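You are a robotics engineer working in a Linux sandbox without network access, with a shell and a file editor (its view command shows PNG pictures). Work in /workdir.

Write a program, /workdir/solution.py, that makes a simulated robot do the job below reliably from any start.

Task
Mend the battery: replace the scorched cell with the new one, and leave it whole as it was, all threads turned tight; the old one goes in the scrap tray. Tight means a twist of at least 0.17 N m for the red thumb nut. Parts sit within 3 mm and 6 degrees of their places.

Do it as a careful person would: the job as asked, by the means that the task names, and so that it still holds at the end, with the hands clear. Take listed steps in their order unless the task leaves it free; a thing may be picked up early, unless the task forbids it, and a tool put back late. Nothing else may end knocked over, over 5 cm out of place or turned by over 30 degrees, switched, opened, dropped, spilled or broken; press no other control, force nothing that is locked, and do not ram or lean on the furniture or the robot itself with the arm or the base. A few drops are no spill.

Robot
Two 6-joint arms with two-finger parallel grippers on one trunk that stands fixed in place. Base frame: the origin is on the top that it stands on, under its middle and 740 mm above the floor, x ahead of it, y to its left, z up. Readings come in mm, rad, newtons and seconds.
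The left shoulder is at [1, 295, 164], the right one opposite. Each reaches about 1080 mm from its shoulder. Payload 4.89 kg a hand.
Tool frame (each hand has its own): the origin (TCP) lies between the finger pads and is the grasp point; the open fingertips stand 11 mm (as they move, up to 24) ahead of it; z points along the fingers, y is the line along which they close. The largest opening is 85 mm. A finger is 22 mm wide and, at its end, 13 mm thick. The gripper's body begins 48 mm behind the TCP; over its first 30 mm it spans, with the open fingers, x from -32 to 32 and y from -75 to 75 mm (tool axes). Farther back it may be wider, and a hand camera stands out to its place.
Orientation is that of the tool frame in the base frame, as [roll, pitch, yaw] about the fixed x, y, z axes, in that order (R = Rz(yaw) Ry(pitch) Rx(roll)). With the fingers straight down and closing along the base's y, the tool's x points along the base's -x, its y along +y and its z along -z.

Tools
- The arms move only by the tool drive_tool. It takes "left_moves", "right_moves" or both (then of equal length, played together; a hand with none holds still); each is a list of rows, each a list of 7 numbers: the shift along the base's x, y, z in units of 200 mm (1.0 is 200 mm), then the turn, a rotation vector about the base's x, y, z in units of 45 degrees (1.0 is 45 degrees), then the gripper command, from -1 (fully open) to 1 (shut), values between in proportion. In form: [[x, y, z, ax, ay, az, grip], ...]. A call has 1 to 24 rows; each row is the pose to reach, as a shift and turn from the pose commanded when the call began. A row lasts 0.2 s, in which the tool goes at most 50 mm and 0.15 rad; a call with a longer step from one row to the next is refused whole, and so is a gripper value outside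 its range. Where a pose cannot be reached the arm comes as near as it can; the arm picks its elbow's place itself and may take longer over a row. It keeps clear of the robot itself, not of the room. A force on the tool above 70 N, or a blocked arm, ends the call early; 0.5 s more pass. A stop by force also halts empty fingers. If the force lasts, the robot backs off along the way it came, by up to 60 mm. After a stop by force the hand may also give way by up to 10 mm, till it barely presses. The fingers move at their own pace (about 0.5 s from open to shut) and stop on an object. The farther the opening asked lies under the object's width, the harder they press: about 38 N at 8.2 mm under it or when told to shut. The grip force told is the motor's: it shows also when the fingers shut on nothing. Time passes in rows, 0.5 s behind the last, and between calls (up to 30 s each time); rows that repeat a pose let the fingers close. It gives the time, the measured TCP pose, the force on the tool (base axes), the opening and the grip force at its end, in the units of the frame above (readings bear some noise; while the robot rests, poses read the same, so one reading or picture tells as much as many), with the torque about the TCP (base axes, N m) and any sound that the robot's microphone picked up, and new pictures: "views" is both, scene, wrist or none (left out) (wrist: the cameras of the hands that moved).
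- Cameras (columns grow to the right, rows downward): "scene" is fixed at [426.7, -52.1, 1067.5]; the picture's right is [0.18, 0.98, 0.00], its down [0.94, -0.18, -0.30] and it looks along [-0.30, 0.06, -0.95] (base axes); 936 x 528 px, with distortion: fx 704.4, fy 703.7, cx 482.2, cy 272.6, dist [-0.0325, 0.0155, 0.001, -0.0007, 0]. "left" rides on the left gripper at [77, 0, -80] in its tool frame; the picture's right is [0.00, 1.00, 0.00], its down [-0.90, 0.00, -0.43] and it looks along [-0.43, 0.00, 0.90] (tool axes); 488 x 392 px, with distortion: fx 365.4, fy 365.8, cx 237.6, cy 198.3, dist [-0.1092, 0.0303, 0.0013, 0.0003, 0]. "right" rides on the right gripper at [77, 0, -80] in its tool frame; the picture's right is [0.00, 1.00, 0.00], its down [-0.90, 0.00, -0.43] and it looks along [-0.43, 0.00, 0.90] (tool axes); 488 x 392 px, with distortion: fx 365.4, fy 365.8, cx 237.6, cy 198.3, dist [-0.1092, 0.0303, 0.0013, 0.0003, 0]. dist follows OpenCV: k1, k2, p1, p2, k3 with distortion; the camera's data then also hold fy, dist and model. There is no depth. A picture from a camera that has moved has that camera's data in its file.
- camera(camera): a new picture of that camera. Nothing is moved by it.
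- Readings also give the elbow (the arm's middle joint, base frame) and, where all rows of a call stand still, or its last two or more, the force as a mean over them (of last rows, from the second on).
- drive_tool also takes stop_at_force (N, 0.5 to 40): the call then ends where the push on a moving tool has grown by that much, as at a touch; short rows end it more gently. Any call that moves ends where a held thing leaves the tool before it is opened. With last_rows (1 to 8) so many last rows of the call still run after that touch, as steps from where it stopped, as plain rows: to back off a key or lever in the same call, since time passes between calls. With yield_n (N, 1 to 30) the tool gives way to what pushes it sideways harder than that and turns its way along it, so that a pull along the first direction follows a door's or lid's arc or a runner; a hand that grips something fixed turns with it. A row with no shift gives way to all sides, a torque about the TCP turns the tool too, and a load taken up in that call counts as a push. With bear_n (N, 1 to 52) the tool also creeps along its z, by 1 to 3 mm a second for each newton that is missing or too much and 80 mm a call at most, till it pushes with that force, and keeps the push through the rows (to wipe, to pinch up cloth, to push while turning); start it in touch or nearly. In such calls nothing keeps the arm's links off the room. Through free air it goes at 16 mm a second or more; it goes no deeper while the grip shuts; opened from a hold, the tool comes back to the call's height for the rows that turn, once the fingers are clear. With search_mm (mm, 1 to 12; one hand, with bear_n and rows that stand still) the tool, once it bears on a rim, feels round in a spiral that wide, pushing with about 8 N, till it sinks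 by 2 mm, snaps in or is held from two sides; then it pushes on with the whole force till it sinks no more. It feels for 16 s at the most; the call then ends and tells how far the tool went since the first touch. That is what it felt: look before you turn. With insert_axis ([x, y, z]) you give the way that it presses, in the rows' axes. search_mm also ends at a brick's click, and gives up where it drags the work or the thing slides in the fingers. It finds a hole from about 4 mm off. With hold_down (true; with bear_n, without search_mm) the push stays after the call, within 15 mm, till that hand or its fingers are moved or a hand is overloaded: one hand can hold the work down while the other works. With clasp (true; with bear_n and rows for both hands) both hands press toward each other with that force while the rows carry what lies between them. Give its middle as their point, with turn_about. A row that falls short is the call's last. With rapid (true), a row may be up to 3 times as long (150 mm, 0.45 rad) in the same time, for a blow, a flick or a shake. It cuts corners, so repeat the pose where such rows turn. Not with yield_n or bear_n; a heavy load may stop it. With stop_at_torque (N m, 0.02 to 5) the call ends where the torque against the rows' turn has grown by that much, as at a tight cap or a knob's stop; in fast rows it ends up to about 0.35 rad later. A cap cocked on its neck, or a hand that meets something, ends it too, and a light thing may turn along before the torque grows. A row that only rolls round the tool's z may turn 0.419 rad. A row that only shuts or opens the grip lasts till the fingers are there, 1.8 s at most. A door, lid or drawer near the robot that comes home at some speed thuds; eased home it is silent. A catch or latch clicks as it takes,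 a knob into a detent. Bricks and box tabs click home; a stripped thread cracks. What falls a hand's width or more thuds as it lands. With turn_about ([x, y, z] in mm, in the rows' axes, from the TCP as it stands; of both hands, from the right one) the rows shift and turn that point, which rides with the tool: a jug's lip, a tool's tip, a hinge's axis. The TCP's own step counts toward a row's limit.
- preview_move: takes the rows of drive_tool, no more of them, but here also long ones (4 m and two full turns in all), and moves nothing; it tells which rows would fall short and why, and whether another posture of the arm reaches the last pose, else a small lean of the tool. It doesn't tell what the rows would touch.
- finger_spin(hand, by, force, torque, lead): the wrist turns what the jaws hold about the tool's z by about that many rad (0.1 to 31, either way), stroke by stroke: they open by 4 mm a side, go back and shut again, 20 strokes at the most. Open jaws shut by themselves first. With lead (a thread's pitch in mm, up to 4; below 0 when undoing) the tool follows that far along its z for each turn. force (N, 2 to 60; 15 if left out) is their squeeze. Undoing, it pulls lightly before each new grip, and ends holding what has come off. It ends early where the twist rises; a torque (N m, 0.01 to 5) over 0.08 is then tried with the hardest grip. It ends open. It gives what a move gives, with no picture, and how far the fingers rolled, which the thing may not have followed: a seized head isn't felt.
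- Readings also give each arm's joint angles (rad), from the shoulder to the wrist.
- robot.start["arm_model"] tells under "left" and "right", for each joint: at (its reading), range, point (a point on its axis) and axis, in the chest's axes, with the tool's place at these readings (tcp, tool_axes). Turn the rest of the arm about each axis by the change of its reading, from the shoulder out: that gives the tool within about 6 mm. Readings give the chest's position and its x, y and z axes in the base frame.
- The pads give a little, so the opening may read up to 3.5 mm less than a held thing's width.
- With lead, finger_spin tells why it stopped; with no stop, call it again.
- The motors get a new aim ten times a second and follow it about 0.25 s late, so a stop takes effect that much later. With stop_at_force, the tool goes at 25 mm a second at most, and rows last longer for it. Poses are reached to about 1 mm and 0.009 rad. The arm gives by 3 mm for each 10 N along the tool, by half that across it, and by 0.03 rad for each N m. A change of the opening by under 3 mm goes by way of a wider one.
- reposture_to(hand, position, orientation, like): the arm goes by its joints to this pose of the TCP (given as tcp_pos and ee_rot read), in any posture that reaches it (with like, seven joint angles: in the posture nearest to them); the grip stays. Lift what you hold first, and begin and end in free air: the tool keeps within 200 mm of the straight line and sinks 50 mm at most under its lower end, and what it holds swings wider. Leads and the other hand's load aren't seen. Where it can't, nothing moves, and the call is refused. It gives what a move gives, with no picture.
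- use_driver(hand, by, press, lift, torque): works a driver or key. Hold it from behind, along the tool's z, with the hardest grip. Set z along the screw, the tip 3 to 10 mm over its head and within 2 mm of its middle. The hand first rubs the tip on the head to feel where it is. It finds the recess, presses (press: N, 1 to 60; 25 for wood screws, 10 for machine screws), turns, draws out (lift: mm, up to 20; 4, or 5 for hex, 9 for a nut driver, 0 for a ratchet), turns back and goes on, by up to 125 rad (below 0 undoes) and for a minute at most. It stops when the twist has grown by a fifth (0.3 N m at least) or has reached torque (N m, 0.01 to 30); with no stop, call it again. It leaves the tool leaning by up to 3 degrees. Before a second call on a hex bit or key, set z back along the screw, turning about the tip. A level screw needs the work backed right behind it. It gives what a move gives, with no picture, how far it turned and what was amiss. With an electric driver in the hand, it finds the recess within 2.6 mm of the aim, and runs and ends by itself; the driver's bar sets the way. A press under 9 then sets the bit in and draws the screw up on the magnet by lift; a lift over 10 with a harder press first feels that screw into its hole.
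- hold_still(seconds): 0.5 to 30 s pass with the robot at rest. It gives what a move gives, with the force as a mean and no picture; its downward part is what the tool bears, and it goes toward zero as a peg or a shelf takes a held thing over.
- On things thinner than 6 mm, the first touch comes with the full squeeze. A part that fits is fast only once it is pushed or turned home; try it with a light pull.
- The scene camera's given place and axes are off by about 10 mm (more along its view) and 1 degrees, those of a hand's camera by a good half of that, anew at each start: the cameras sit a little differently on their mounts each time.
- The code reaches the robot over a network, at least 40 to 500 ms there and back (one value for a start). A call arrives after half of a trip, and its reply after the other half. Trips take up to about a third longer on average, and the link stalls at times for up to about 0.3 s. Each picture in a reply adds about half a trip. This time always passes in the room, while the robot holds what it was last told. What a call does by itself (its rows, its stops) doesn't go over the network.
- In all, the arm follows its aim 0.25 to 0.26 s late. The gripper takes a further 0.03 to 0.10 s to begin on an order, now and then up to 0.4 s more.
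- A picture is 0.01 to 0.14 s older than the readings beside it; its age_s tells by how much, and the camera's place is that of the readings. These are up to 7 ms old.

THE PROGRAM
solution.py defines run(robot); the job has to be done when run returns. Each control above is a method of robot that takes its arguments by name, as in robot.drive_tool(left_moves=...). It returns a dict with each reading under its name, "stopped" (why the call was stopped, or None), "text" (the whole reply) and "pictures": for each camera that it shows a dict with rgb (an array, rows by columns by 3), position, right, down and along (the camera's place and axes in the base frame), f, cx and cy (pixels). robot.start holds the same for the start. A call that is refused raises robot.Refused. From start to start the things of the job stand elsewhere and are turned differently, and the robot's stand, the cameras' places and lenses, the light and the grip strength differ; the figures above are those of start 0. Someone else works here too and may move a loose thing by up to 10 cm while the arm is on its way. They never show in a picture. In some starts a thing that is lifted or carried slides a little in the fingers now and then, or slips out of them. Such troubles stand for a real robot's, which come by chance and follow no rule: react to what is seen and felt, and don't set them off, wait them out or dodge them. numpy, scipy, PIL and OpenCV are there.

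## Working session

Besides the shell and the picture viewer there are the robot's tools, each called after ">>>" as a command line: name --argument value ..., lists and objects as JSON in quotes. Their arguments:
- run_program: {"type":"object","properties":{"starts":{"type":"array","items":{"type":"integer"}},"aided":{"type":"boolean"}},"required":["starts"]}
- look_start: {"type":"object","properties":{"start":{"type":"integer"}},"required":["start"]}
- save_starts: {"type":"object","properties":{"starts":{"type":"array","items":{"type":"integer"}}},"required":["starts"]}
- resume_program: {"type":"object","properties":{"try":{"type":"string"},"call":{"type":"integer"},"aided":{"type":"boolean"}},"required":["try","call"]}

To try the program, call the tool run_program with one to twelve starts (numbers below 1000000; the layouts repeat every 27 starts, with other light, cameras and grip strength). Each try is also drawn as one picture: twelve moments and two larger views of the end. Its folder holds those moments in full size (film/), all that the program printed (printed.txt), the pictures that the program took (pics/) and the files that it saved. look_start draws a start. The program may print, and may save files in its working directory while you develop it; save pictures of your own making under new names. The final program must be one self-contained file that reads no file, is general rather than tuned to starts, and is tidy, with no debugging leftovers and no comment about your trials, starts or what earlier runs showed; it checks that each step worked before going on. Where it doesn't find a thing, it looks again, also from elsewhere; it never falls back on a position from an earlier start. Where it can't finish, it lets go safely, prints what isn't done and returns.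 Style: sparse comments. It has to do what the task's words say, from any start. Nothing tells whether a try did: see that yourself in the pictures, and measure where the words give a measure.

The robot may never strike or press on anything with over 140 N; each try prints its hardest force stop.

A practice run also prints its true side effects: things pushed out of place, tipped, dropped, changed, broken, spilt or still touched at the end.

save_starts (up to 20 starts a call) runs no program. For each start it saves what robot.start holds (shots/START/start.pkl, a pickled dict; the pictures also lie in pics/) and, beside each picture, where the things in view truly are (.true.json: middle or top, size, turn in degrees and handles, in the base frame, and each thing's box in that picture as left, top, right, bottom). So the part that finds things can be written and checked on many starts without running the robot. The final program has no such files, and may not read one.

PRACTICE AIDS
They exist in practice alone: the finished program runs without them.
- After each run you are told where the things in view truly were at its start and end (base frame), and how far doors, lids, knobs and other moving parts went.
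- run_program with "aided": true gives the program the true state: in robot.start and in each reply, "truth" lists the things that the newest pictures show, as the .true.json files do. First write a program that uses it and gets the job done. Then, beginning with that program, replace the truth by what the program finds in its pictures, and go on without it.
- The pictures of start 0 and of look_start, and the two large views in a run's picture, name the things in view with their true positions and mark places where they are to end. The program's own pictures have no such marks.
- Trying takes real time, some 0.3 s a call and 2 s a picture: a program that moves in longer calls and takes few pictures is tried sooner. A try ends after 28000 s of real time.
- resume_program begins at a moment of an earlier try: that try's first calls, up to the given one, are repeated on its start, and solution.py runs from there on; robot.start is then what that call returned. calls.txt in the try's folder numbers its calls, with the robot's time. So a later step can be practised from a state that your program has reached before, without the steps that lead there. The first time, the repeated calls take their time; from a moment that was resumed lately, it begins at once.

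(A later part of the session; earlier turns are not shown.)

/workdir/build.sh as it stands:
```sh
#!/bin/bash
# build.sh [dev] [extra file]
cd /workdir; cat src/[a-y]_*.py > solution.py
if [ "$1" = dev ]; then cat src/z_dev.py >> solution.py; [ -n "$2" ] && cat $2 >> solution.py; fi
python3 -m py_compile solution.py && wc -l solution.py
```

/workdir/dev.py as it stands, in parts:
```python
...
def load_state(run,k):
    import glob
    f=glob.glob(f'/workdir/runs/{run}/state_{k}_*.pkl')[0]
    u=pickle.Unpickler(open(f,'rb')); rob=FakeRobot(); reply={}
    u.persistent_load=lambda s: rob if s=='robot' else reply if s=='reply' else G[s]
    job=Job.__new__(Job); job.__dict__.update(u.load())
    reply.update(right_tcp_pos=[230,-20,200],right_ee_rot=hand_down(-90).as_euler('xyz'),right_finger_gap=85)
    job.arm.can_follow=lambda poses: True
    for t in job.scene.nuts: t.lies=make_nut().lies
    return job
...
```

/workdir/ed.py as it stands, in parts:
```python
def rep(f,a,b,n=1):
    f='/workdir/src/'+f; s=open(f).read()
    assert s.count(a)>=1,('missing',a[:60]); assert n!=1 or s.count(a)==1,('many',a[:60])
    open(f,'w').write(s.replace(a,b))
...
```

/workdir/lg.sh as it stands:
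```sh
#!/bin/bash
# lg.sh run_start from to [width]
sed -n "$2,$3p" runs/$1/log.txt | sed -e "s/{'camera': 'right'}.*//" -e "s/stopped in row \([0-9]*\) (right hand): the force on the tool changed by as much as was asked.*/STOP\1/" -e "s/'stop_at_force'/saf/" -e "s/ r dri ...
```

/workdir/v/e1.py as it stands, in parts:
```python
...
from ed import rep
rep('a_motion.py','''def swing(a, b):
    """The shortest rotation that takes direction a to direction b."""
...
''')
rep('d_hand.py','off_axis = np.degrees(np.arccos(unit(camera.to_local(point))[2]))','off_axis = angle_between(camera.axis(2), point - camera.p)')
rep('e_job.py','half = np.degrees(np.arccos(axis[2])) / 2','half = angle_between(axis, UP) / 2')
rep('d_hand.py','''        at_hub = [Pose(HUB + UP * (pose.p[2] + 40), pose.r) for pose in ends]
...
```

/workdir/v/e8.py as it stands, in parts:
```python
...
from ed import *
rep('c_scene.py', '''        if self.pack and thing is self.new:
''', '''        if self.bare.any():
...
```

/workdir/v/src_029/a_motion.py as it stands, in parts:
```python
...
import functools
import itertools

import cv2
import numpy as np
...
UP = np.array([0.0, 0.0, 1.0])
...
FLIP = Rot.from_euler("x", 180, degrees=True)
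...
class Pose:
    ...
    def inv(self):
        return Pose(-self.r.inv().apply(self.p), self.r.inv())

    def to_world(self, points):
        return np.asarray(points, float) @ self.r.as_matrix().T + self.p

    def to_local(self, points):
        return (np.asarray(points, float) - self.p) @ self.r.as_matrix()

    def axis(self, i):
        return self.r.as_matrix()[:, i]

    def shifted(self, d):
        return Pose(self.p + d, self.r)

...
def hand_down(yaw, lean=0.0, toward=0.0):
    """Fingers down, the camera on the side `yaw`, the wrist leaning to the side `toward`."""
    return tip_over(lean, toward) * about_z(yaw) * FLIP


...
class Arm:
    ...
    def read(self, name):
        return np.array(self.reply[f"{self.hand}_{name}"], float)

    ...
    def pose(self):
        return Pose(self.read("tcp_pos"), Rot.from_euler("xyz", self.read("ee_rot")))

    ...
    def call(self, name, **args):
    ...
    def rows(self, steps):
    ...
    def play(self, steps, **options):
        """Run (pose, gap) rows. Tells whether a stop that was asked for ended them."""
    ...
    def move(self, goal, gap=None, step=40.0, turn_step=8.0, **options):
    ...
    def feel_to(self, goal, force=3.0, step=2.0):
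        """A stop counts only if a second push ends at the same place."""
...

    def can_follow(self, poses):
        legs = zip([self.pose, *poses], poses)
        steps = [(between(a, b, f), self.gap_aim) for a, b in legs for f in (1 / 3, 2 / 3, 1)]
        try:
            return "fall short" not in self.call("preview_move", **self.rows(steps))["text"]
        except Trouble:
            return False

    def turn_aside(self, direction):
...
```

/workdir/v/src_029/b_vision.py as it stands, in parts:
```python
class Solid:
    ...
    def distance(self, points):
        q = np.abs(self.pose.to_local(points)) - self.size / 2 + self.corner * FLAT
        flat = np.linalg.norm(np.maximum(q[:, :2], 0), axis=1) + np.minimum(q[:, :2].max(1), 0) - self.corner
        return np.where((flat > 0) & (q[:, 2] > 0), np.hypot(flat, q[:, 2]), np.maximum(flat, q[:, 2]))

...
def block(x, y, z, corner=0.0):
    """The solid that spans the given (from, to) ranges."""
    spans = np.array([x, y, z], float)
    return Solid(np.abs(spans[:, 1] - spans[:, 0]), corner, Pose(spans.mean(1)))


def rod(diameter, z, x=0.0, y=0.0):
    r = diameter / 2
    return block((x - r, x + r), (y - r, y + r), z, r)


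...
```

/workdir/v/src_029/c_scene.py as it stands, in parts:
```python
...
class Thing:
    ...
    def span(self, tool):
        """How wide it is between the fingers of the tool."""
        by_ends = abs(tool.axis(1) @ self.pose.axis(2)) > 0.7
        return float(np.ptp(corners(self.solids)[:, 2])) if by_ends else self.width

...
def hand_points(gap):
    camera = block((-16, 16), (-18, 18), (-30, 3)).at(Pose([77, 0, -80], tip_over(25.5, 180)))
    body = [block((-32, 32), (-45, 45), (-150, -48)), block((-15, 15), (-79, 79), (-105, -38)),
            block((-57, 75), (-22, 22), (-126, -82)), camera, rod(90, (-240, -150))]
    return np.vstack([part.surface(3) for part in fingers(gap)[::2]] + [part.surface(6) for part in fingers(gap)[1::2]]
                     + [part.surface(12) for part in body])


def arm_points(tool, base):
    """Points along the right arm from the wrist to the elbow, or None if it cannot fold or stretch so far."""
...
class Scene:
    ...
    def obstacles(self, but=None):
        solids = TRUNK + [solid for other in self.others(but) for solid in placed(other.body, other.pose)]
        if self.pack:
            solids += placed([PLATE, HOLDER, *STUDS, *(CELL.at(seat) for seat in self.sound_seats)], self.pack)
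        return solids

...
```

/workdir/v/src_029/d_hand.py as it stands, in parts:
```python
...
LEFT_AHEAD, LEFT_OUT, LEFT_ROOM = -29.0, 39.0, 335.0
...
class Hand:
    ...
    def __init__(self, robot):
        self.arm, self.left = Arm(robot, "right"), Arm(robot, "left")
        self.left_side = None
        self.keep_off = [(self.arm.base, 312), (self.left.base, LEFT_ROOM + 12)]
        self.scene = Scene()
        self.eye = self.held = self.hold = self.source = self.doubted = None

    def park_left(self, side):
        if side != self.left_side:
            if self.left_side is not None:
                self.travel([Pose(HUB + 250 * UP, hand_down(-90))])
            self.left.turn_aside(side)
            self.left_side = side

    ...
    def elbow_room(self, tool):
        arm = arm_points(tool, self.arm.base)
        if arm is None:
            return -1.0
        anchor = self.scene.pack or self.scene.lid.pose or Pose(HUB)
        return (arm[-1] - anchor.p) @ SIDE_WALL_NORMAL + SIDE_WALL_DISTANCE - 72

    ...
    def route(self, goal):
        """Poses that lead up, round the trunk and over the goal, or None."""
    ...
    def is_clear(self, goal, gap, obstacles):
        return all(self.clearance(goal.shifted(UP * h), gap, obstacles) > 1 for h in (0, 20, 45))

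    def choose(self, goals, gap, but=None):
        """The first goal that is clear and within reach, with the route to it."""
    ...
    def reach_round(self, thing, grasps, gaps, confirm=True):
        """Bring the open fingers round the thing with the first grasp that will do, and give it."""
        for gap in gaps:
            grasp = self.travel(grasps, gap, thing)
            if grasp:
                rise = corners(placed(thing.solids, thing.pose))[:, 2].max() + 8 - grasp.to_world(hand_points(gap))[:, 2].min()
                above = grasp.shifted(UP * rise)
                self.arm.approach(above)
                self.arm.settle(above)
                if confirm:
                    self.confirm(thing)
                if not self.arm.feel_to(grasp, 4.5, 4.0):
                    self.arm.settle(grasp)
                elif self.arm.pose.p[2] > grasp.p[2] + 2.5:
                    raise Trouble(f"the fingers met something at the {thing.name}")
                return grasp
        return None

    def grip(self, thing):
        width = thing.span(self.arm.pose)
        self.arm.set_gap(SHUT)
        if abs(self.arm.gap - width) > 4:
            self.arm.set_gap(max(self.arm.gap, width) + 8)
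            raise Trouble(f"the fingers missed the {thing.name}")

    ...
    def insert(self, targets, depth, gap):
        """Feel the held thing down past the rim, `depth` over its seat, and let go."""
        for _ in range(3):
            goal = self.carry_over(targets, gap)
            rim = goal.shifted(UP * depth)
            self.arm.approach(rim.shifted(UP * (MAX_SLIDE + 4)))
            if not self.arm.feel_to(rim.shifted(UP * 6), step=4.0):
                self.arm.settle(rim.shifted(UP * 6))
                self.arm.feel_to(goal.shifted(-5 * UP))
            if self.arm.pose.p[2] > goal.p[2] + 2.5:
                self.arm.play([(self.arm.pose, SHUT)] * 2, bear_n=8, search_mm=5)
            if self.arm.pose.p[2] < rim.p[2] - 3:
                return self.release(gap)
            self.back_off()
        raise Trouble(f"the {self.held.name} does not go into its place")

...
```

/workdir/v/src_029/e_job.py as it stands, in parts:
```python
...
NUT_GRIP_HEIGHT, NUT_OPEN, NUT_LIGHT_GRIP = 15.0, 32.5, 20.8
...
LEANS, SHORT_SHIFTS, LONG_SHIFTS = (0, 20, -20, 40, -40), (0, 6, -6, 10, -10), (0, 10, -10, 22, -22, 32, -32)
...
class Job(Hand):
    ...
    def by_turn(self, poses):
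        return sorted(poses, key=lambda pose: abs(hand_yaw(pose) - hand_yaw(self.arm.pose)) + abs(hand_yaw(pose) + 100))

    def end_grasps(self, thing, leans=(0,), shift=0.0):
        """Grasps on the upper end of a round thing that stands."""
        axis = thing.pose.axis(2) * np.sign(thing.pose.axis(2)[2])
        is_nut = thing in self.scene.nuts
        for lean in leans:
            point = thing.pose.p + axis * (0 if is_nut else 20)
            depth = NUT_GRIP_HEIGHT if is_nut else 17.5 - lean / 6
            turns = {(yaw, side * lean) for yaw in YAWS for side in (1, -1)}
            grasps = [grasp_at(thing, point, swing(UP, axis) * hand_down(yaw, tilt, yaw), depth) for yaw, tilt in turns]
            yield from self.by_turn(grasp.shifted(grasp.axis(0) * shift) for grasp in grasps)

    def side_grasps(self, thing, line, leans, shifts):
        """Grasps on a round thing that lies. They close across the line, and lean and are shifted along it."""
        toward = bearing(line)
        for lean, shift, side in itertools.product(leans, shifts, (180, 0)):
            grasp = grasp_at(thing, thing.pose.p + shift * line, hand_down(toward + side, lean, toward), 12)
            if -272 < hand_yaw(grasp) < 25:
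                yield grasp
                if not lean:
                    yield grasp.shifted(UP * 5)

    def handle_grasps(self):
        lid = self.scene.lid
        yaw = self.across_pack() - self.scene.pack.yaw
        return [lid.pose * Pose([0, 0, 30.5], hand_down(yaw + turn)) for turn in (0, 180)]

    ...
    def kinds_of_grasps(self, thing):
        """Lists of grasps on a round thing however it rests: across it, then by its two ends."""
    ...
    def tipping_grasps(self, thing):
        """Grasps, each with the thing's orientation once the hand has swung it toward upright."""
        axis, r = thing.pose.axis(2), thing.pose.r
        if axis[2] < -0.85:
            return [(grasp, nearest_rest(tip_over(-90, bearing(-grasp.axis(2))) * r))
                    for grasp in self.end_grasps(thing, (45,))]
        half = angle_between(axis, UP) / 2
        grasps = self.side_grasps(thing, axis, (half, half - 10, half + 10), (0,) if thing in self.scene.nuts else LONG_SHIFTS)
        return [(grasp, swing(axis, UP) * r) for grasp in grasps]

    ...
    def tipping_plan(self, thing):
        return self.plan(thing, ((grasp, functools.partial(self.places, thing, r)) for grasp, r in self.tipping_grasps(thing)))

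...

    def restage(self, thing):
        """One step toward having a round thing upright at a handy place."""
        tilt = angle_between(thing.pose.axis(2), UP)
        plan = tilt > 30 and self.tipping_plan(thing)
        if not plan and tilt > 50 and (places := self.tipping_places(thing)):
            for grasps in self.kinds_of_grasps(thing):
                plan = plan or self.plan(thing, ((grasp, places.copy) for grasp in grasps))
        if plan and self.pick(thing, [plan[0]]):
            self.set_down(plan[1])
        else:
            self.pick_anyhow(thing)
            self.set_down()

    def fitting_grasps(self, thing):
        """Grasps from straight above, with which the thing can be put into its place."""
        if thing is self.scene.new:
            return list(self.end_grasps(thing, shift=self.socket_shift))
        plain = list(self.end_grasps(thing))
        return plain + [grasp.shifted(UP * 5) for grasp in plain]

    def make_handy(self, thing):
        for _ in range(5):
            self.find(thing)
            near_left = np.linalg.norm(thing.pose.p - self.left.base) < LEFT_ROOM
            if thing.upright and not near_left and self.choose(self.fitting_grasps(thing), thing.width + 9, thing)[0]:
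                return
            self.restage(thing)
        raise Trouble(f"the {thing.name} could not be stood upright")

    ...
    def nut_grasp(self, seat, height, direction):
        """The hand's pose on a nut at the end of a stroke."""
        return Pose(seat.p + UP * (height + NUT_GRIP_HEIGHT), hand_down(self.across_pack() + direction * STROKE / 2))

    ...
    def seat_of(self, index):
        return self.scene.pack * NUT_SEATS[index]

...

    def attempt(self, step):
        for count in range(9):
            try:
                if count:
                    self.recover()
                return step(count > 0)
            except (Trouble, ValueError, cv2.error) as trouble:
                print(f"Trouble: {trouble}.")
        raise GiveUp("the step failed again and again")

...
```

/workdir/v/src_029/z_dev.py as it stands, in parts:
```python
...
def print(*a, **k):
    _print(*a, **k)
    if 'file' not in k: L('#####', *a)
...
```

```bash
cd /workdir; n=$(grep -n "not reached" runs/029_start131/log.txt | cut -d: -f1); ./lg.sh 029_start131 $((n-22)) $((n+25)) 330 | grep -v "camer\|sight"
```

```text
 499.1 225 [213.6 -130.1 142.7] yaw -90 lean 0.1 gap 30.0 F [-1.1 -0.8 -0.1] Tz 0.02 
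 503.2 226 {saf: 5.0} [214.2 -130.3 58.7] yaw -90 lean 0.1 gap 30.0 F [-0.3 -0.4 -0.6] Tz 0.00 
 503.2 > refit (lid, [214.1 -130.3 3.5]  yaw -0, was, [214.1 -130.4 3.5]  yaw -0, tool-d, [-0.1 -0.1 -0. ], TRUE, [])
 505.9 228 {saf: 4.5} [213.7 -130.4 33.2] yaw -90 lean 0.2 gap 30.0 F [-0.6 0. 0.4] Tz 0.00 
 506.7 229 [213.4 -130.4 34.2] yaw -90 lean 0.1 gap 30.0 F [0.1 0.2 0.1] Tz -0.02 
 507.6 230 [214.5 -130.5 34.1] yaw -90 lean 0.0 gap 30.0 F [-0.3 1.3 0.2] Tz 0.02 
 508.6 231 [214.5 -130.5 34.1] yaw -90 lean 0.1 gap 14.1 F [0.4 0.7 0. ] Tz 0.00 
 510.2 232 {saf: 8.0} [215.2 -130.3 37.2] yaw -90 lean 0.1 gap 14.1 F [-0.8 -0.2 -0.7] Tz -0.01 
 511.9 233 r hold_ {seconds: 1.0} [215.1 -130.4 37.2] yaw -90 lean 0.1 gap 14.1 F [0.5 -0.3 -0.3] Tz 0.00 
 513.3 234 {saf: 4.5} [215.4 -130.9 41.8] yaw -90 lean 0.1 gap 14.1 F [0.2 -0.9 -0.7] Tz -0.01 
 515.1 236 [215.3 -132.7 151.7] yaw -90 lean 0.1 gap 14.1 F [1.1 -0.3 -1.9] Tz 0.00 
 517.0 237 [78.3 -127.2 151.6] yaw -90 lean 0.3 gap 14.1 F [-1. 0.1 -0.7] Tz -0.03 
 517.0 > carry_over 
 517.9 238 {saf: 5.0} [80.6 -130.3 159.8] yaw -90 lean 0.2 gap 14.1 F [-0.3 0.2 -0.6] Tz -0.02 
 520.0 239 {saf: 3.0} [81.4 -129.7 141.5] yaw -90 lean 0.4 gap 14.1 F [0. 0.5 -0.8] Tz 0.01 
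 520.8 240 [80. -129.7 141.2] yaw -90 lean 0.4 gap 14.1 F [0.3 0.1 -0.4] Tz -0.02 
 522.6 241 {saf: 3.0} [79.1 -129.5 135.3] yaw -90 lean 0.4 gap 14.1 F [-0.3 0.5 -1.1] Tz 0.02 STOP6
 523.8 242 {saf: 3.0} [79. -130.1 134.5] yaw -90 lean 0.2 gap 14.1 F [-0.4 0.3 -0.1] Tz 0.00 STOP3
 542.6 243 {bear_n: 8, search_mm: 5} [80. -133.8 112. ] yaw -90 lean 1.1 gap 14.1 F [5.8 12.1 6.7] Tz 0.13 the right tool went since the first touch: [0.8, -4.1, 1.0]
 544.5 244 [80.1 -132.6 112.2] yaw -90 lean 1.2 gap 30.1 F [0.5 0.3 0.3] Tz 0.00 
 546.3 246 [76.9 -139.1 138.7] yaw -90 lean 0.3 gap 30.1 F [0. -1.4 -0.4] Tz 0.00 
 546.3 ##### Trouble: a pose was not reached.
 548.1 248 [77.8 -138.7 141.8] yaw -90 lean 0.2 gap 30.1 F [0.3 -0.5 -0.2] Tz 0.00 
 549.5 249 [79.6 -132.4 166.3] yaw -90 lean 0.2 gap 85.2 F [0.2 -0.4 -0.2] Tz 0.02 
 555.1 252 [79.9 -132. 166.2] yaw -210 lean 0.3 gap 85.2 F [1. -0.3 -0.5] Tz 0.00 
 555.1 > locate (lid, True, [80.3 -132. 80.5] z[-0.01 -0.02 1. ] yaw 0, TRUE, [])
 555.1 ##### Done: put the lid on.
 558.6 255 [186.4 -34.6 143.9] yaw -210 lean 0.3 gap 85.2 F [-0.2 0.9 0.4] Tz 0.01 
 564.3 258 [185.7 -34.3 147.5] yaw -90 lean 0.2 gap 85.2 F [0.4 0.3 0.1] Tz 0.02 
 564.3 > locate (nut, True, [185.9 -34.6 11. ]  yaw 0, TRUE, [])
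 570.1 262 [186.1 -35.3 141.9] yaw -30 lean 0.2 gap 40.6 F [0. 0.1 -0.3] Tz 0.02 
 574.6 263 {saf: 5.0} [185.4 -34.9 45.6] yaw -30 lean 0.2 gap 40.6 F [0.2 -0.2 0.2] Tz -0.01 
 575.5 264 [186.2 -34.2 45.6] yaw -30 lean 0.3 gap 40.6 F [0.2 0.3 0. ] Tz 0.03 
 576.3 265 [186.1 -34.1 46.8] yaw -30 lean 0.3 gap 40.6 F [0.1 0.4 0.2] Tz 0.01 
 577.2 266 [186.2 -35.2 46.3] yaw -30 lean 0.3 gap 40.6 F [0.4 -0.4 -0.1] Tz 0.02 
 577.2 > refit (nut, [185.7 -34.5 11. ]  yaw 0, was, [185.9 -34.6 11. ]  yaw 0, tool-d, [-0.2 0. 0. ], TRUE, [])
 579.7 268 {saf: 4.5} [185.6 -34.3 26.2] yaw -30 lean 0.4 gap 40.6 F [-0.3 -0.2 0.3] Tz -0.02 
 580.7 269 [185.6 -34.2 26.4] yaw -30 lean 0.5 gap 24.9 F [0.2 -0.2 0.4] Tz -0.01 
```

View /workdir/runs/029_start126/film.png

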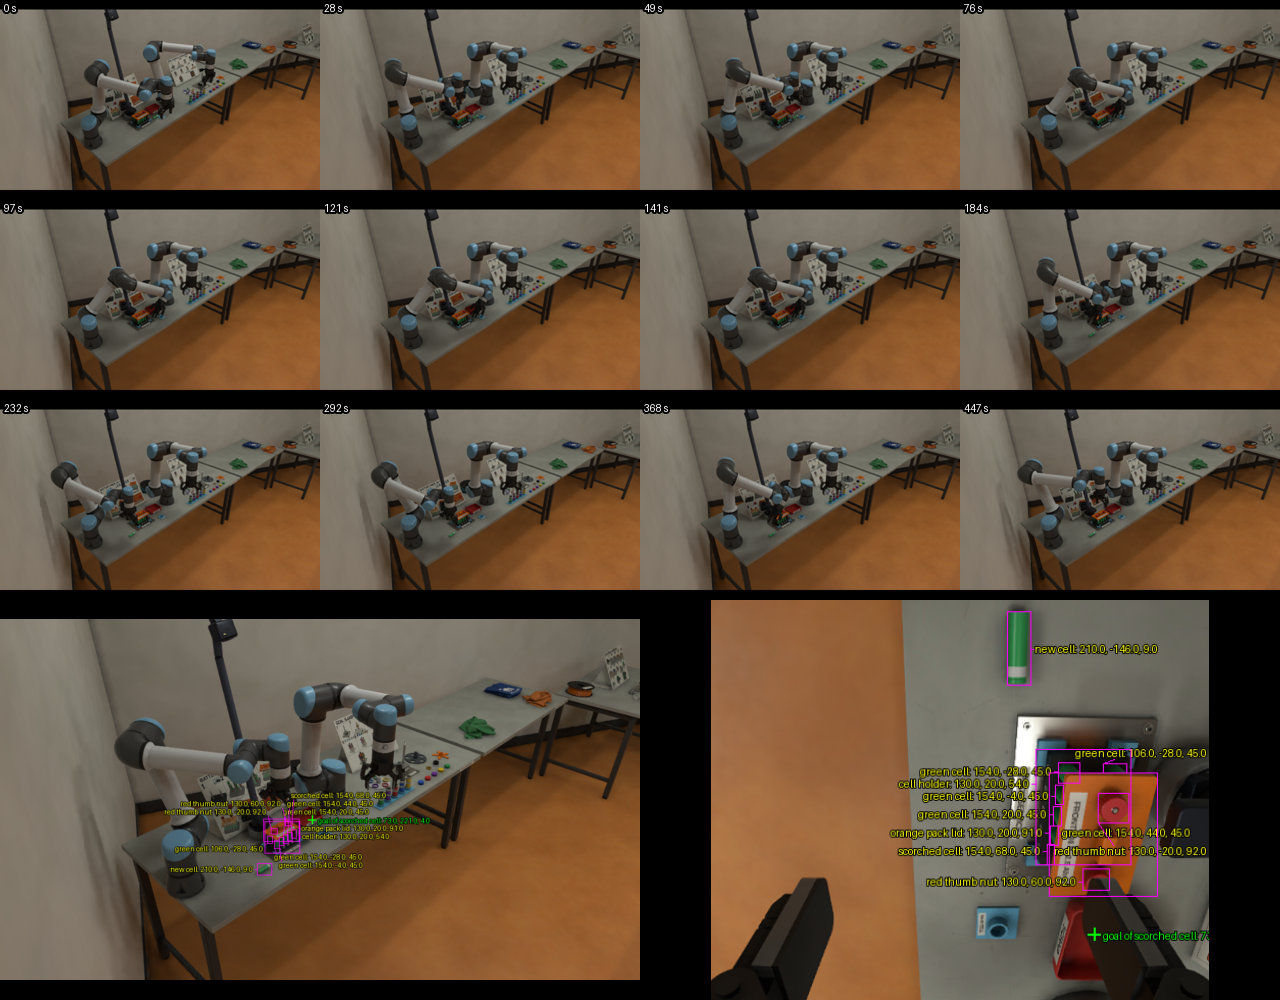

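```bash
cd /workdir; grep -E "^ *[0-9.]+ (323|324|343|344|364) " runs/029_start126/log.txt | cut -c1-480; grep preview runs/029_start126/log.txt | sed -n '1,300p' | sed -e 's/.*fall short: //' -e 's/; short.*//' | sort | uniq -c | sort -rn | head -12; grep preview runs/029_start126/log.txt | sed -n '20,32p' | cut -c1-220
```

```text
 163.4 323 r drive {'stop_at_force': 3.0} [ 210.1 -157.9   32. ] yaw -268 lean 45.0 gap 17.8 F [ 0.  -1.   1.4] Tz -0.03 stopped in row 9 (right hand): the force on the tool changed by as much as was asked; the commanded pose now lies on the row's line, as far along as the tool got
 164.6 324 r drive {'stop_at_force': 3.0} [ 210.1 -157.8   32. ] yaw -268 lean 45.0 gap 17.8 F [-0.7 -0.1 -1.1] Tz -0.02 stopped in row 2 (right hand): the force on the tool changed by as much as was asked; the commanded pose now lies on the row's line, as far along as the tool got
 192.0 343 r drive {'stop_at_force': 4.5} [ 210.4 -147.6   32.3] yaw -88 lean 44.8 gap 34.3 F [ 0.2 -0.1  0.7] Tz -0.01 stopped in row 7 (right hand): the force on the tool changed by as much as was asked; the commanded pose now lies on the row's line, as far along as the tool got
 193.2 344 r drive {'stop_at_force': 4.5} [ 210.4 -147.4   32.2] yaw -88 lean 44.7 gap 34.3 F [ 0.3 -0.6  1.2] Tz -0.03 stopped in row 2 (right hand): the force on the tool changed by as much as was asked; the commanded pose now lies on the row's line, as far along as the tool got
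 222.7 364 r drive {'stop_at_force': 4.5} [ 209.8 -147.4   33.8] yaw -88 lean 45.1 gap 34.1 F [-0.1  0.3 -0.3] Tz -0.01 stopped in row 7 (right hand): the force on the tool changed by as much as was asked; the commanded pose now lies on the row's line, as far along as the tool got
    205 row 3 (row 3: the arm would meet the other arm
     16 row 15, 16, 17, 18 (row 15: the arm would meet the robot's body
     12 row 3, 4, 5, 6, 7, 8, 9, 10, 11, 12 (row 3: the arm would meet the other arm
      8 row 9, 10, 11, 12 (row 9: the arm would meet the robot's body
      6 row 3, 7, 8, 9, 10, 11, 12, 13, 14, 15, 16, 17, 18 (row 3: the arm would meet the other arm
      6 row 3, 14, 15, 16, 17, 18 (row 3: the arm would meet the other arm
      4 row 5, 6, 7, 8, 9, 10, 11, 12 (row 5: the arm would meet the other arm
      3 row 3, 17, 18 (row 3: the arm would meet the other arm
      2 row 9, 10, 11, 12, 13, 14, 15, 16, 17, 18 (row 9: the arm would meet the other arm
      2 row 3, 9, 10, 11, 12, 13, 14, 15, 16, 17, 18 (row 3: the arm would meet the other arm
      2 row 3, 9, 10, 11, 12 (row 3: the arm would meet the other arm
      2 row 3, 8, 9, 10, 11, 12 (row 3: the arm would meet the other arm
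  38.0 45 preview right hand would fall short: row 11, 12 (row 11: the arm would meet the robot's body; short by 5.0 mm and 0.035 rad; no clear posture reaches the last pose from here; it does with the tool turned by [
  38.0 46 preview right hand would fall short: row 17, 18 (row 17: the arm would meet the robot's body; short by 6.0 mm and 0.035 rad; no clear posture reaches the last pose from here; it does with the tool turned by [
  38.0 47 preview right hand would fall short: row 17, 18 (row 17: the arm would meet the robot's body; short by 6.0 mm and 0.035 rad; no clear posture reaches the last pose from here; it does with the tool turned by [
  38.0 49 preview right hand would fall short: row 5, 6, 7, 8, 9, 10, 11, 12 (row 5: the arm would meet the other arm; short by 0.0 mm and 0.122 rad; another posture of the arm reaches the last pose)
  74.0 64 preview right hand would fall short: row 3, 9, 10, 11, 12 (row 3: the arm would meet the other arm; short by 5.0 mm and 0.0 rad; another posture of the arm reaches the last pose)
  74.0 65 preview right hand would fall short: row 3, 15, 16, 17, 18 (row 3: the arm would meet the other arm; short by 5.0 mm and 0.0 rad; another posture of the arm reaches the last pose)
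  74.0 66 preview right hand would fall short: row 3, 15, 16, 17, 18 (row 3: the arm would meet the other arm; short by 5.0 mm and 0.0 rad; another posture of the arm reaches the last pose)
  74.0 67 preview right hand would fall short: row 3, 11, 12 (row 3: the arm would meet the other arm; short by 5.0 mm and 0.0 rad; no clear posture reaches the last pose from here; it does with the tool turned by [-0.
  74.0 68 preview right hand would fall short: row 3, 17, 18 (row 3: the arm would meet the other arm; short by 5.0 mm and 0.0 rad; no clear posture reaches the last pose from here; it does with the tool turned by [-0.
  74.0 69 preview right hand would fall short: row 3, 17, 18 (row 3: the arm would meet the other arm; short by 5.0 mm and 0.0 rad; no clear posture reaches the last pose from here; it does with the tool turned by [-0.
  74.0 70 preview right hand would fall short: row 3 (row 3: the arm would meet the other arm; short by 5.0 mm and 0.0 rad; another posture of the arm reaches the last pose)
  74.0 71 preview right hand would fall short: row 3 (row 3: the arm would meet the other arm; short by 5.0 mm and 0.0 rad; another posture of the arm reaches the last pose)
  74.0 72 preview right hand would fall short: row 3 (row 3: the arm would meet the other arm; short by 5.0 mm and 0.0 rad; another posture of the arm reaches the last pose)
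```

```bash
cd /workdir; cat > v/t3.py <<'E'
import sys,re; sys.path.insert(0,'/workdir')
from dev import *
job=load_state('029_start126',1); sc=job.scene
print([(t.name,t.pose.p.round()) for t in sc.things if t.pose])
for p,yaw,gap in (([210.1,-157.9,32],-268,18),([210.4,-147.6,32.3],-88,34),([209.8,-147.4,33.6],-88,34)):
    t=Pose(p,hand_down(yaw,45,92)); pts=t.to_world(hand_points(gap)); arm=arm_points(t,job.arm.base)
    o=sorted((round(s.distance(pts).min(),1),s.pose.p.round().tolist(),t.to_local(pts[s.distance(pts).argmin()]).round().tolist()) for s in sc.obstacles(sc.new))
    print(o[:3], 'low',pts[:,2].min(), t.to_local(pts[pts[:,2].argmin()]))
    print('   arm',arm[[0,5,11,17]].round(), sorted((round(s.distance(arm).min(),1),s.pose.p.round().tolist()) for s in sc.obstacles(sc.new))[:3], job.elbow_room(t))
    for q in ([172,-46,84],[172,-46,77],[142,-20,100],[163,-28,77]): print('     ',q,t.to_local(q).round())
E
python3 v/t3.py; ls runs/029_start126/film runs/029_start126/pics | head -50; grep -c . runs/029_start126/calls.txt; grep -n "^ *34[34]\b" runs/029_start126/calls.txt | cut -c1-300
```

```text
[('nut', array([130., -20.,  95.])), ('nut', array([130.,  60.,  95.])), ('lid', array([130.,  20.,  81.])), ('scrap tray', array([ 74., 220.,  15.])), ('stand', array([210., 199.,   0.])), ('new cell', array([175., 152.,   9.]))]
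[(np.float64(7.4), [130.0, 20.0, 17.0], [104.0, -18.0, -100.0]), (np.float64(11.3), [130.0, 20.0, 81.0], [32.0, -45.0, -116.0]), (np.float64(12.0), [130.0, 20.0, 3.0], [90.0, -18.0, -70.0])] low 7.017033537202785 [ 11.   -22.    24.33]
   arm [[ 204.   13.  203.]
 [ 159.  -51.  265.]
 [ 267. -128.  265.]
 [ 127. -326.  573.]] [(np.float64(119.9), [130.0, 20.0, 94.0]), (np.float64(123.4), [130.0, 20.0, 81.0]), (np.float64(124.4), [130.0, -20.0, 95.0])] 311.62716609647276
      [172, -46, 84] [  43.  -34. -117.]
      [172, -46, 77] [  48.  -34. -112.]
      [142, -20, 100] [  51.  -63. -147.]
      [163, -28, 77] [  61.  -43. -125.]
[(np.float64(6.3), [130.0, 20.0, 81.0], [-32.0, 45.0, -105.0]), (np.float64(17.3), [154.0, -28.0, 45.0], [-32.0, 45.0, -116.0]), (np.float64(22.0), [130.0, -20.0, 95.0], [-32.0, 45.0, -139.0])] low 8.141904793344292 [-11.   -30.    23.16]
   arm [[ 204.   23.  203.]
 [ 160.  -41.  266.]
 [ 270. -116.  266.]
 [ 130. -319.  571.]] [(np.float64(120.3), [130.0, 20.0, 94.0]), (np.float64(123.8), [130.0, 20.0, 81.0]), (np.float64(125.5), [130.0, 60.0, 95.0])] 318.93890103442254
      [172, -46, 84] [ -36.   35. -109.]
      [172, -46, 77] [ -41.   35. -104.]
      [142, -20, 100] [ -44.   64. -140.]
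      [163, -28, 77] [ -54.   43. -117.]
[(np.float64(6.2), [130.0, 20.0, 81.0], [-32.0, 45.0, -105.0]), (np.float64(18.2), [154.0, -28.0, 45.0], [-32.0, 45.0, -105.0]), (np.float64(21.9), [130.0, -20.0, 95.0], [-32.0, 45.0, -139.0])] low 9.441904793344296 [-11.   -30.    23.16]
   arm [[ 204.   24.  205.]
 [ 160.  -41.  267.]
 [ 269. -116.  267.]
 [ 129. -320.  571.]] [(np.float64(121.0), [130.0, 20.0, 94.0]), (np.float64(124.9), [130.0, 20.0, 81.0]), (np.float64(126.2), [130.0, 60.0, 95.0])] 317.8019743591235
      [172, -46, 84] [ -37.   34. -108.]
      [172, -46, 77] [ -42.   34. -103.]
      [142, -20, 100] [ -45.   63. -139.]
      [163, -28, 77] [ -55.   43. -116.]
runs/029_start126/film:
00_0s.png
01_28s.png
02_49s.png
03_76s.png
04_97s.png
05_121s.png
06_141s.png
07_184s.png
08_232s.png
09_292s.png
10_368s.png
11_447s.png

runs/029_start126/pics:
000_left.json
000_left.png
000_right.json
000_right.png
000_scene.json
000_scene.png
008_right.json
008_right.png
011_right.json
011_right.png
015_right.json
015_right.png
018_right.json
018_right.png
022_right.json
022_right.png
026_right.json
026_right.png
030_right.json
030_right.png
068_right.json
068_right.png
355_right.json
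355_right.png
358_right.json
358_right.png
369_right.json
369_right.png
377_right.json
377_right.png
380_right.json
380_right.png
393_right.json
393_right.png
401_right.json
513
343:343 192.0 s drive_tool
344:344 193.2 s drive_tool
```

```bash
cd /workdir; python3 -c "
from PIL import Image
import glob
fs=sorted(glob.glob('runs/028_start58/film/*'))
a=Image.open(fs[8]).convert('RGB'); b=Image.open(fs[0]).convert('RGB'); print(a.size)
w,h=a.size
im=Image.new('RGB',(w//2*2,h)); im.paste(a.crop((0,0,w//2,h)),(0,0)); im.paste(b.crop((0,0,w//2,h)),(w//2,0))
im=im.point(lambda v:min(255,int(255*(v/255)**0.55))).resize((1400,int(1400*h/w)),Image.LANCZOS); im.save('v/t.png')"
```

```text
(640, 400)
```

View /workdir/v/t.png

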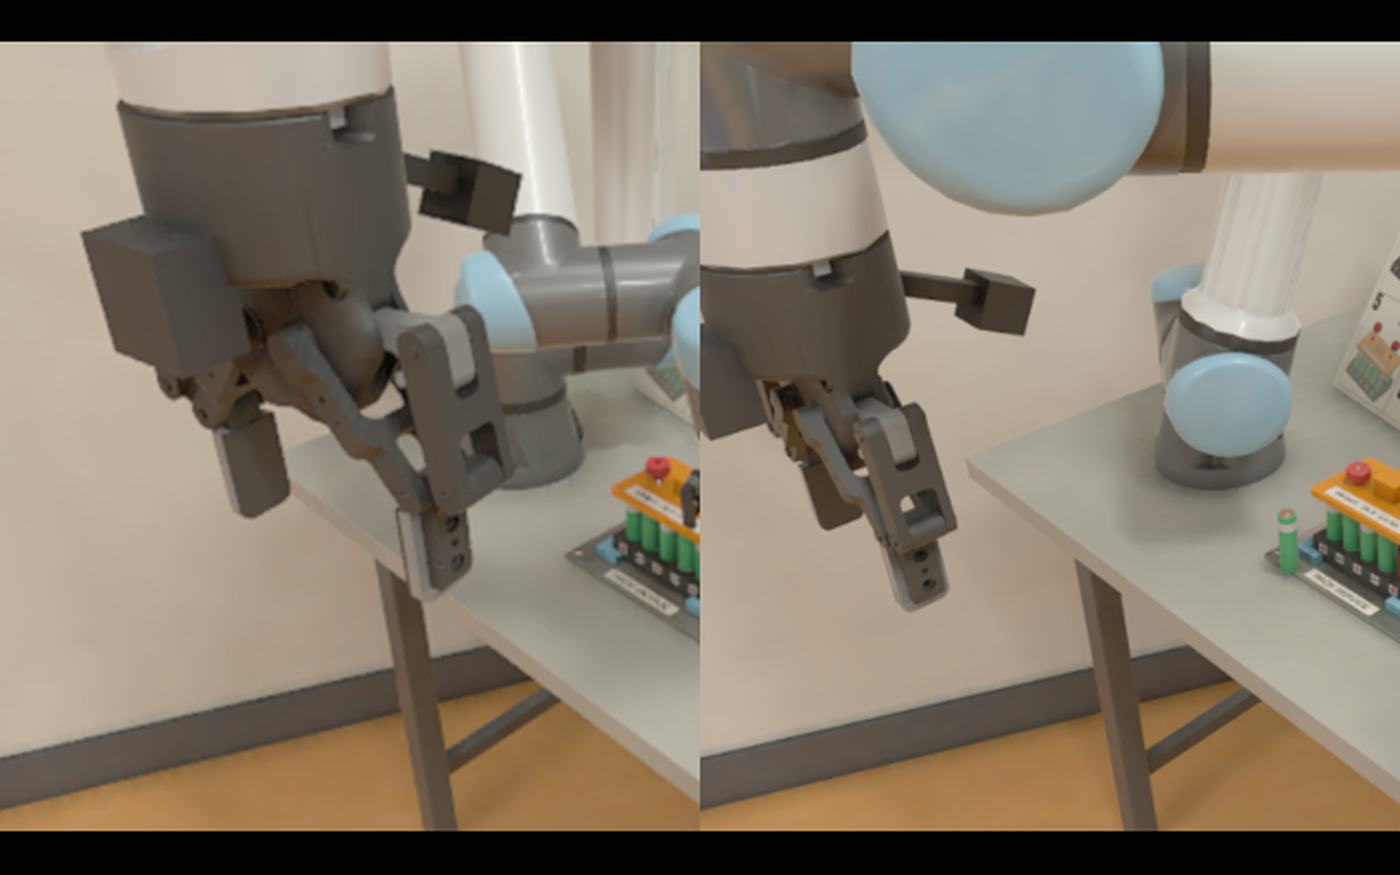

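```bash
cd /workdir; cat > v/probe.py <<'E'

def run(robot):
    job = Job(robot); a = job.arm
    job.park_left(LEFT_AHEAD)
    a.move(Pose([230,-147,220],hand_down(-88)),34)
    for yaw,x,y in ((-88,210,-147),(-88,200,-147),(-88,220,-140),(-88,228,-135),(-268,210,-158),(-268,222,-150)):
        r=hand_down(yaw,45,92)
        a.move(Pose([x,y,150],r),34); a.move(Pose([x,y,70],r))
        f0=a.call('hold_still',seconds=1.5); F0,T0=a.read('contact_force'),a.read('wrist_torque')
        hit=a.feel_to(Pose([x,y,27],r),3.0,3.0)
        if not hit: print(yaw,x,y,'free'); a.move(Pose([x,y,150],r)); continue
        p=a.pose; a.play([(p.shifted(-3.5*UP),34)]*3); Ts=[]
        for _ in range(6): a.call('hold_still',seconds=0.5); Ts.append((a.read('contact_force'),a.read('wrist_torque')))
        F,T=np.mean(Ts,axis=0); F=F-F0
        f,t=p.r.inv().apply(F),p.r.inv().apply(T); c=np.cross(f,t)/(f@f)*1000
        print(yaw,'stop',p.p,'now',a.pose.p,'F',F,'tool f',f,'line through',c,'lid corner',p.to_local([172,-46,84]),p.to_local([172,-46,77]))
        a.call('camera',camera='scene')
        a.move(Pose([x,y,150],r))
    a.move(Pose([230,-147,220],hand_down(-88)),34)
E
./build.sh dev v/probe.py
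```

```text
1722 solution.py
```

>>> run_program --starts '[126]' --aided true

```text
start 126: the program crashed; ended at 31 s after 16 calls; force stops 0; side effects: bp lid is still touched; picture: runs/030_start126/film.png
truly, at the start (base frame, mm): green cell middle [154.0, -28.0, 45.0], turned 90.0 degrees; green cell middle [154.0, -4.0, 45.0], turned 90.0 degrees; green cell middle [154.0, 20.0, 45.0], turned 90.0 degrees; green cell middle [154.0, 44.0, 45.0], turned 90.0 degrees; new cell middle [175.0, 153.0, 9.0], turned 2.0 degrees; green cell middle [106.0, -28.0, 45.0], turned 90.0 degrees; orange pack lid middle [130.0, 20.0, 91.0], turned 90.0 degrees; red thumb nut middle [130.0, -20.0, 92.0], turned 90.0 degrees; red thumb nut middle [130.0, 60.0, 92.0], turned 90.0 degrees; scorched cell middle [154.0, 68.0, 45.0], turned 90.0 degrees; scrap tray top [73.0, 221.0, 4.0], turned 87.0 degrees; green sample tube middle [245.0, 563.0, 42.0], turned 90.0 degrees; purple sample tube middle [245.0, 619.0, 42.0], turned 90.0 degrees; red sample tube middle [245.0, 675.0, 42.0], turned 90.0 degrees; blue sample tube middle [245.0, 731.0, 42.0], turned 90.0 degrees; yellow sample tube middle [245.0, 787.0, 42.0], turned 90.0 degrees
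truly, at the end (base frame, mm): green cell middle [154.0, 44.0, 45.0], turned 90.0 degrees; new cell middle [175.0, 153.0, 9.0], turned 2.0 degrees; orange pack lid middle [130.0, 20.0, 91.0], turned 90.0 degrees; scorched cell middle [154.0, 68.0, 45.0], turned 90.0 degrees; scrap tray top [73.0, 221.0, 4.0], turned 87.0 degrees; cell holder middle [130.0, 20.0, 54.0], turned 90.0 degrees; scrap tray middle [73.0, 221.0, 15.0], turned 87.0 degrees; battery pack leaflet middle [-173.0, 60.0, 133.0], turned 93.0 degrees
-88 stop [ 210.5 -148.    32.1] now [ 209.8 -147.7   30.2] F [1.6 0.2 4.9] tool f [ 3.3 -1.7 -3.6] line through [-64.6  38.1 -76.1] lid corner [ -37.1   35.2 -109.4] [ -42.    35.2 -104.4]
Traceback (most recent call last):
  File "solution.py", line 1720, in run
    a.call('camera',camera='scene')
    ~~~~~~^^^^^^^^^^^^^^^^^^^^^^^^^
  File "solution.py", line 1611, in call
    p = {k: v for k, v in r['pictures']['right'].items() if k != 'rgb'}
                          ~~~~~~~~~~~~~^^^^^^^^^
KeyError: 'right'
```

```bash
cd /workdir; sed -i "/camera='scene'/d" v/probe.py; sed -i "s/((-88,210,-147),(-88,200,-147),(-88,220,-140),(-88,228,-135),(-268,210,-158),(-268,222,-150))/((-88,200,-147),(-88,216,-140),(-88,222,-135),(-88,230,-135),(-268,210,-158),(-268,216,-150),(-268,224,-140),(-268,232,-135))/" v/probe.py; ./build.sh dev v/probe.py
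```

```text
1721 solution.py
```

>>> run_program --starts '[126]' --aided true

```text
start 126: the program ran to its end; ended at 141 s after 71 calls; force stops 0; side effects: none; picture: runs/031_start126/film.png
truly, at the start (base frame, mm): green cell middle [154.0, -28.0, 45.0], turned 90.0 degrees; green cell middle [154.0, -4.0, 45.0], turned 90.0 degrees; green cell middle [154.0, 20.0, 45.0], turned 90.0 degrees; green cell middle [154.0, 44.0, 45.0], turned 90.0 degrees; new cell middle [175.0, 153.0, 9.0], turned 2.0 degrees; green cell middle [106.0, -28.0, 45.0], turned 90.0 degrees; orange pack lid middle [130.0, 20.0, 91.0], turned 90.0 degrees; red thumb nut middle [130.0, -20.0, 92.0], turned 90.0 degrees; red thumb nut middle [130.0, 60.0, 92.0], turned 90.0 degrees; scorched cell middle [154.0, 68.0, 45.0], turned 90.0 degrees; scrap tray top [73.0, 221.0, 4.0], turned 87.0 degrees; green sample tube middle [245.0, 563.0, 42.0], turned 90.0 degrees; purple sample tube middle [245.0, 619.0, 42.0], turned 90.0 degrees; red sample tube middle [245.0, 675.0, 42.0], turned 90.0 degrees; blue sample tube middle [245.0, 731.0, 42.0], turned 90.0 degrees; yellow sample tube middle [245.0, 787.0, 42.0], turned 90.0 degrees
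truly, at the end (base frame, mm): green cell middle [154.0, -28.0, 45.0], turned 90.0 degrees; green cell middle [154.0, -4.0, 45.0], turned 90.0 degrees; green cell middle [154.0, 20.0, 45.0], turned 90.0 degrees; green cell middle [154.0, 44.0, 45.0], turned 90.0 degrees; new cell middle [175.0, 153.0, 9.0], turned 2.0 degrees; green cell middle [106.0, -28.0, 45.0], turned 90.0 degrees; green cell middle [106.0, -4.0, 45.0], turned 90.0 degrees; orange pack lid middle [130.0, 20.0, 91.0], turned 90.0 degrees; red thumb nut middle [130.0, -20.0, 92.0], turned 90.0 degrees; red thumb nut middle [130.0, 60.0, 92.0], turned 90.0 degrees; scorched cell middle [154.0, 68.0, 45.0], turned 90.0 degrees; scrap tray top [73.0, 221.0, 4.0], turned 87.0 degrees; cell holder middle [130.0, 20.0, 54.0], turned 90.0 degrees
-88 stop [ 200.3 -147.6   35.9] now [ 200.1 -146.8   34.1] F [-0.1 -0.3  6.5] tool f [ 4.8  0.1 -4.4] line through [-71.1  28.2 -76.9] lid corner [ -39.2   24.9 -106.2] [ -44.1   24.9 -101.2]
-88 stop [ 215.5 -139.1   32.6] now [ 215.5 -138.7   30.7] F [ 0.3 -0.   4.3] tool f [ 3.1 -0.3 -3. ] line through [-70.4  47.2 -75.9] lid corner [ -30.8   40.3 -103.1] [-35.7  40.2 -98.2]
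-88 222 -135 free
-88 230 -135 free
-268 stop [ 210.3 -158.3   30.9] now [ 211.1 -158.3   28.8] F [ 1.1 -0.9  4.2] tool f [-3.6  1.  -2.3] line through [ 53.3 -33.1 -97.5] lid corner [  43.1  -34.1 -117.8] [  48.   -34.1 -112.8]
-268 216 -150 free
-268 224 -140 free
-268 232 -135 free
```

```bash
cd /workdir; cat > v/e2.py <<'E'
import sys; sys.path.insert(0,'/workdir')
from ed import rep
rep('c_scene.py','''    body = [block((-32, 32), (-45, 45), (-150, -48)), block((-15, 15), (-79, 79), (-105, -38)),
            block((-57, 75), (-22, 22), (-126, -82)), camera, rod(90, (-240, -150))]
''','''    body = [block((-32, 32), (-45, 45), (-98, -48)), block((-15, 15), (-79, 79), (-105, -38)), camera,
            block((-47, 47), (-47, 47), (-150, -98), 14), block((-57, 75), (-22, 22), (-126, -82)),
            rod(90, (-240, -150))]
''')
rep('a_motion.py','import itertools\n','import itertools\nimport re\n')
rep('a_motion.py','''    def can_follow(self, poses):
''','''    def can_follow(self, poses):
        """The first leg, straight up the way that the hand came, is taken on trust."""
''')
rep('a_motion.py','''            return "fall short" not in self.call("preview_move", **self.rows(steps))["text"]
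        except Trouble:
            return False
''','''            text = self.call("preview_move", **self.rows(steps))["text"]
        except Trouble:
            return False
        return not re.search(r"fall short(?!: row [123](, [123])* \\()", text)
''')
rep('d_hand.py','''        self.eye = self.held = self.hold = self.source = self.doubted = None
''','''        self.eye = self.held = self.hold = self.source = self.doubted = None
        self.snags = []
''')
rep('d_hand.py','''                elif self.arm.pose.p[2] > grasp.p[2] + 2.5:
''','''                elif self.arm.pose.p[2] > grasp.p[2] + 2.5:
                    self.snags.append(grasp)
''')
rep('d_hand.py','''    def grip(self, thing):
''','''    def untried(self, grasps):
        """Those of the grasps that are not like one at which the hand has met something."""
        return [grasp for grasp in grasps if not any(
            np.linalg.norm(grasp.p - snag.p) < 15 and (grasp.r * snag.r.inv()).magnitude() < 0.1 for snag in self.snags)]

    def grip(self, thing):
''')
rep('e_job.py','''            yield from self.by_turn(grasp.shifted(grasp.axis(0) * shift) for grasp in grasps)
''','''            yield from self.by_turn(self.untried(grasp.shifted(grasp.axis(0) * shift) for grasp in grasps))
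''')
rep('e_job.py','''                yield grasp
                if not lean:
                    yield grasp.shifted(UP * 5)
''','''                yield from self.untried([grasp] if lean else [grasp, grasp.shifted(UP * 5)])
''')
rep('e_job.py','''        grasps = self.side_grasps(thing, axis, (half, half - 10, half + 10), (0,) if thing in self.scene.nuts else LONG_SHIFTS)
''','''        shifts = (0,) if thing in self.scene.nuts else (0, 10, -10, 22)
        grasps = self.side_grasps(thing, axis, (half, half - 10, half + 10), shifts)
''')
rep('e_job.py','''    def restage(self, thing):
''','''    def near_left(self, thing):
        return np.linalg.norm(thing.pose.p - self.left.base) < LEFT_ROOM

    def restage(self, thing):
''')
rep('e_job.py','plan = tilt > 30 and self.tipping_plan(thing)','plan = tilt > 30 and not self.near_left(thing) and self.tipping_plan(thing)')
rep('e_job.py','''            near_left = np.linalg.norm(thing.pose.p - self.left.base) < LEFT_ROOM
            if thing.upright and not near_left and self.choose(self.fitting_grasps(thing), thing.width + 9, thing)[0]:
                return
''','''            if thing.upright and not self.near_left(thing):
                if self.choose(self.fitting_grasps(thing), thing.width + 9, thing)[0]:
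                    return
''')
rep('e_job.py','''    def attempt(self, step):
''','''    def attempt(self, step):
        self.snags.clear()
''')
rep('d_hand.py','''            if self.arm.pose.p[2] > goal.p[2] + 2.5:
                self.arm.play(''','''            if self.arm.pose.p[2] > goal.p[2] + 2.5:
                self.arm.move(goal, step=2.0, stop_at_force=8.0)
            if self.arm.pose.p[2] > goal.p[2] + 2.5:
                self.arm.play(''')
E
python3 v/e2.py; sed -i 's/    job.arm.can_follow=lambda poses: True/    job.arm.can_follow=lambda poses: True; job.snags=[]/' dev.py
cat > v/t4.py <<'E'
import sys,re; sys.path.insert(0,'/workdir')
from dev import *
from multiprocessing import Pool
for t in ("x would fall short: row 3 (row 3: a","x would fall short: row 2, 3 (row","x would fall short: row 3, 9, 10 (row","x would fall short: row 12 (row","x would fall short: row 1, 2, 3, 12 (row","fine"): print(t, not re.search(r"fall short(?!: row [123](, [123])* \()", t))
runs={}
for d in sorted(glob.glob('runs/02[369]_*')): runs[int(d.split('start')[1])%27]=d.split('/')[1]
def one(l):
    job=load_state(runs[l],1); sc=job.scene; th=sc.new
    if not th.pose: return l,'no pose'
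    if th.pose.axis(2)[2]<-0.5: th.pose=th.pose*Pose(r=FLIP)
    ob=sc.obstacles(th); ok=lambda gs:[g for g in gs if job.is_clear(g,th.span(g)+9,ob) and job.route(g)]
    fit=len(ok(job.fitting_grasps(th))) if th.upright else None
    anyg=None if fit else [len(ok(gs[:120])) for gs in job.kinds_of_grasps(th)]
    nuts=[job.is_clear(job.nut_grasp(job.seat_of(i),0,d),NUT_OPEN,sc.obstacles(sc.nuts[i])) for i in (0,1) for d in (1,-1)]
    lid=[job.is_clear(g,23,sc.obstacles(sc.lid)[:4]) for g in job.handle_grasps()]
    return l,th.pose.p.round(),fit,anyg,all(nuts),lid
with Pool(2) as p:
    for r in p.map(one,sorted(runs)): print(r)
E
time python3 v/t4.py
```

```text
x would fall short: row 3 (row 3: a True
x would fall short: row 2, 3 (row True
x would fall short: row 3, 9, 10 (row False
x would fall short: row 12 (row False
x would fall short: row 1, 2, 3, 12 (row False
fine True
(0, array([ 157., -239.,   32.]), 18, None, True, [True, True])
(1, array([247., -60.,  32.]), 18, None, True, [True, True])
(2, array([154.,  52.,   9.]), None, [46, 0], True, [True, True])
(3, array([301.,   9.,   9.]), None, [32, 55], True, [True, True])
(4, array([ 153., -195.,   32.]), 9, None, True, [True, True])
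(5, array([205., -40.,  32.]), 5, None, True, [True, True])
(6, array([173., 285.,  32.]), 18, None, True, [True, True])
(7, array([ 238., -108.,    9.]), None, [48, 0], True, [True, True])
(8, array([ 191., -223.,    9.]), None, [50, 10], True, [True, True])
(9, array([282.,  44.,   9.]), None, [32, 60], True, [True, True])
(10, array([195., 140.,  32.]), 18, None, True, [True, True])
(11, array([277., 200.,  32.]), 18, None, True, [True, True])
(12, array([236., 106.,  32.]), 18, None, True, [True, True])
(13, array([207., 261.,  32.]), 18, None, True, [True, True])
(14, array([241., 253.,  32.]), 18, None, True, [True, True])
(15, array([ 239., -172.,   32.]), 18, None, True, [True, True])
(16, array([120.,  59.,  32.]), 10, None, True, [True, True])
(17, 'no pose')
(18, array([175., 152.,   9.]), None, [26, 0], True, [True, True])
(19, array([  87., -265.,   32.]), 0, [40], True, [True, True])
(20, array([  76., -190.,   32.]), 0, [51], True, [True, True])
(21, array([309., -54.,   9.]), None, [74, 30], True, [True, True])
(22, array([287.,  89.,  32.]), 18, None, True, [True, True])
(23, array([240.,  50.,   9.]), None, [35, 57], True, [True, True])
(24, array([38., 73.,  9.]), None, [2, 6], True, [True, True])
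(25, array([ -21., -182.,   32.]), 13, None, True, [True, True])
(26, array([217.,  15.,   9.]), None, [35, 50], True, [True, True])
real	1m23.104s
user	2m21.212s
sys	0m0.698s
```

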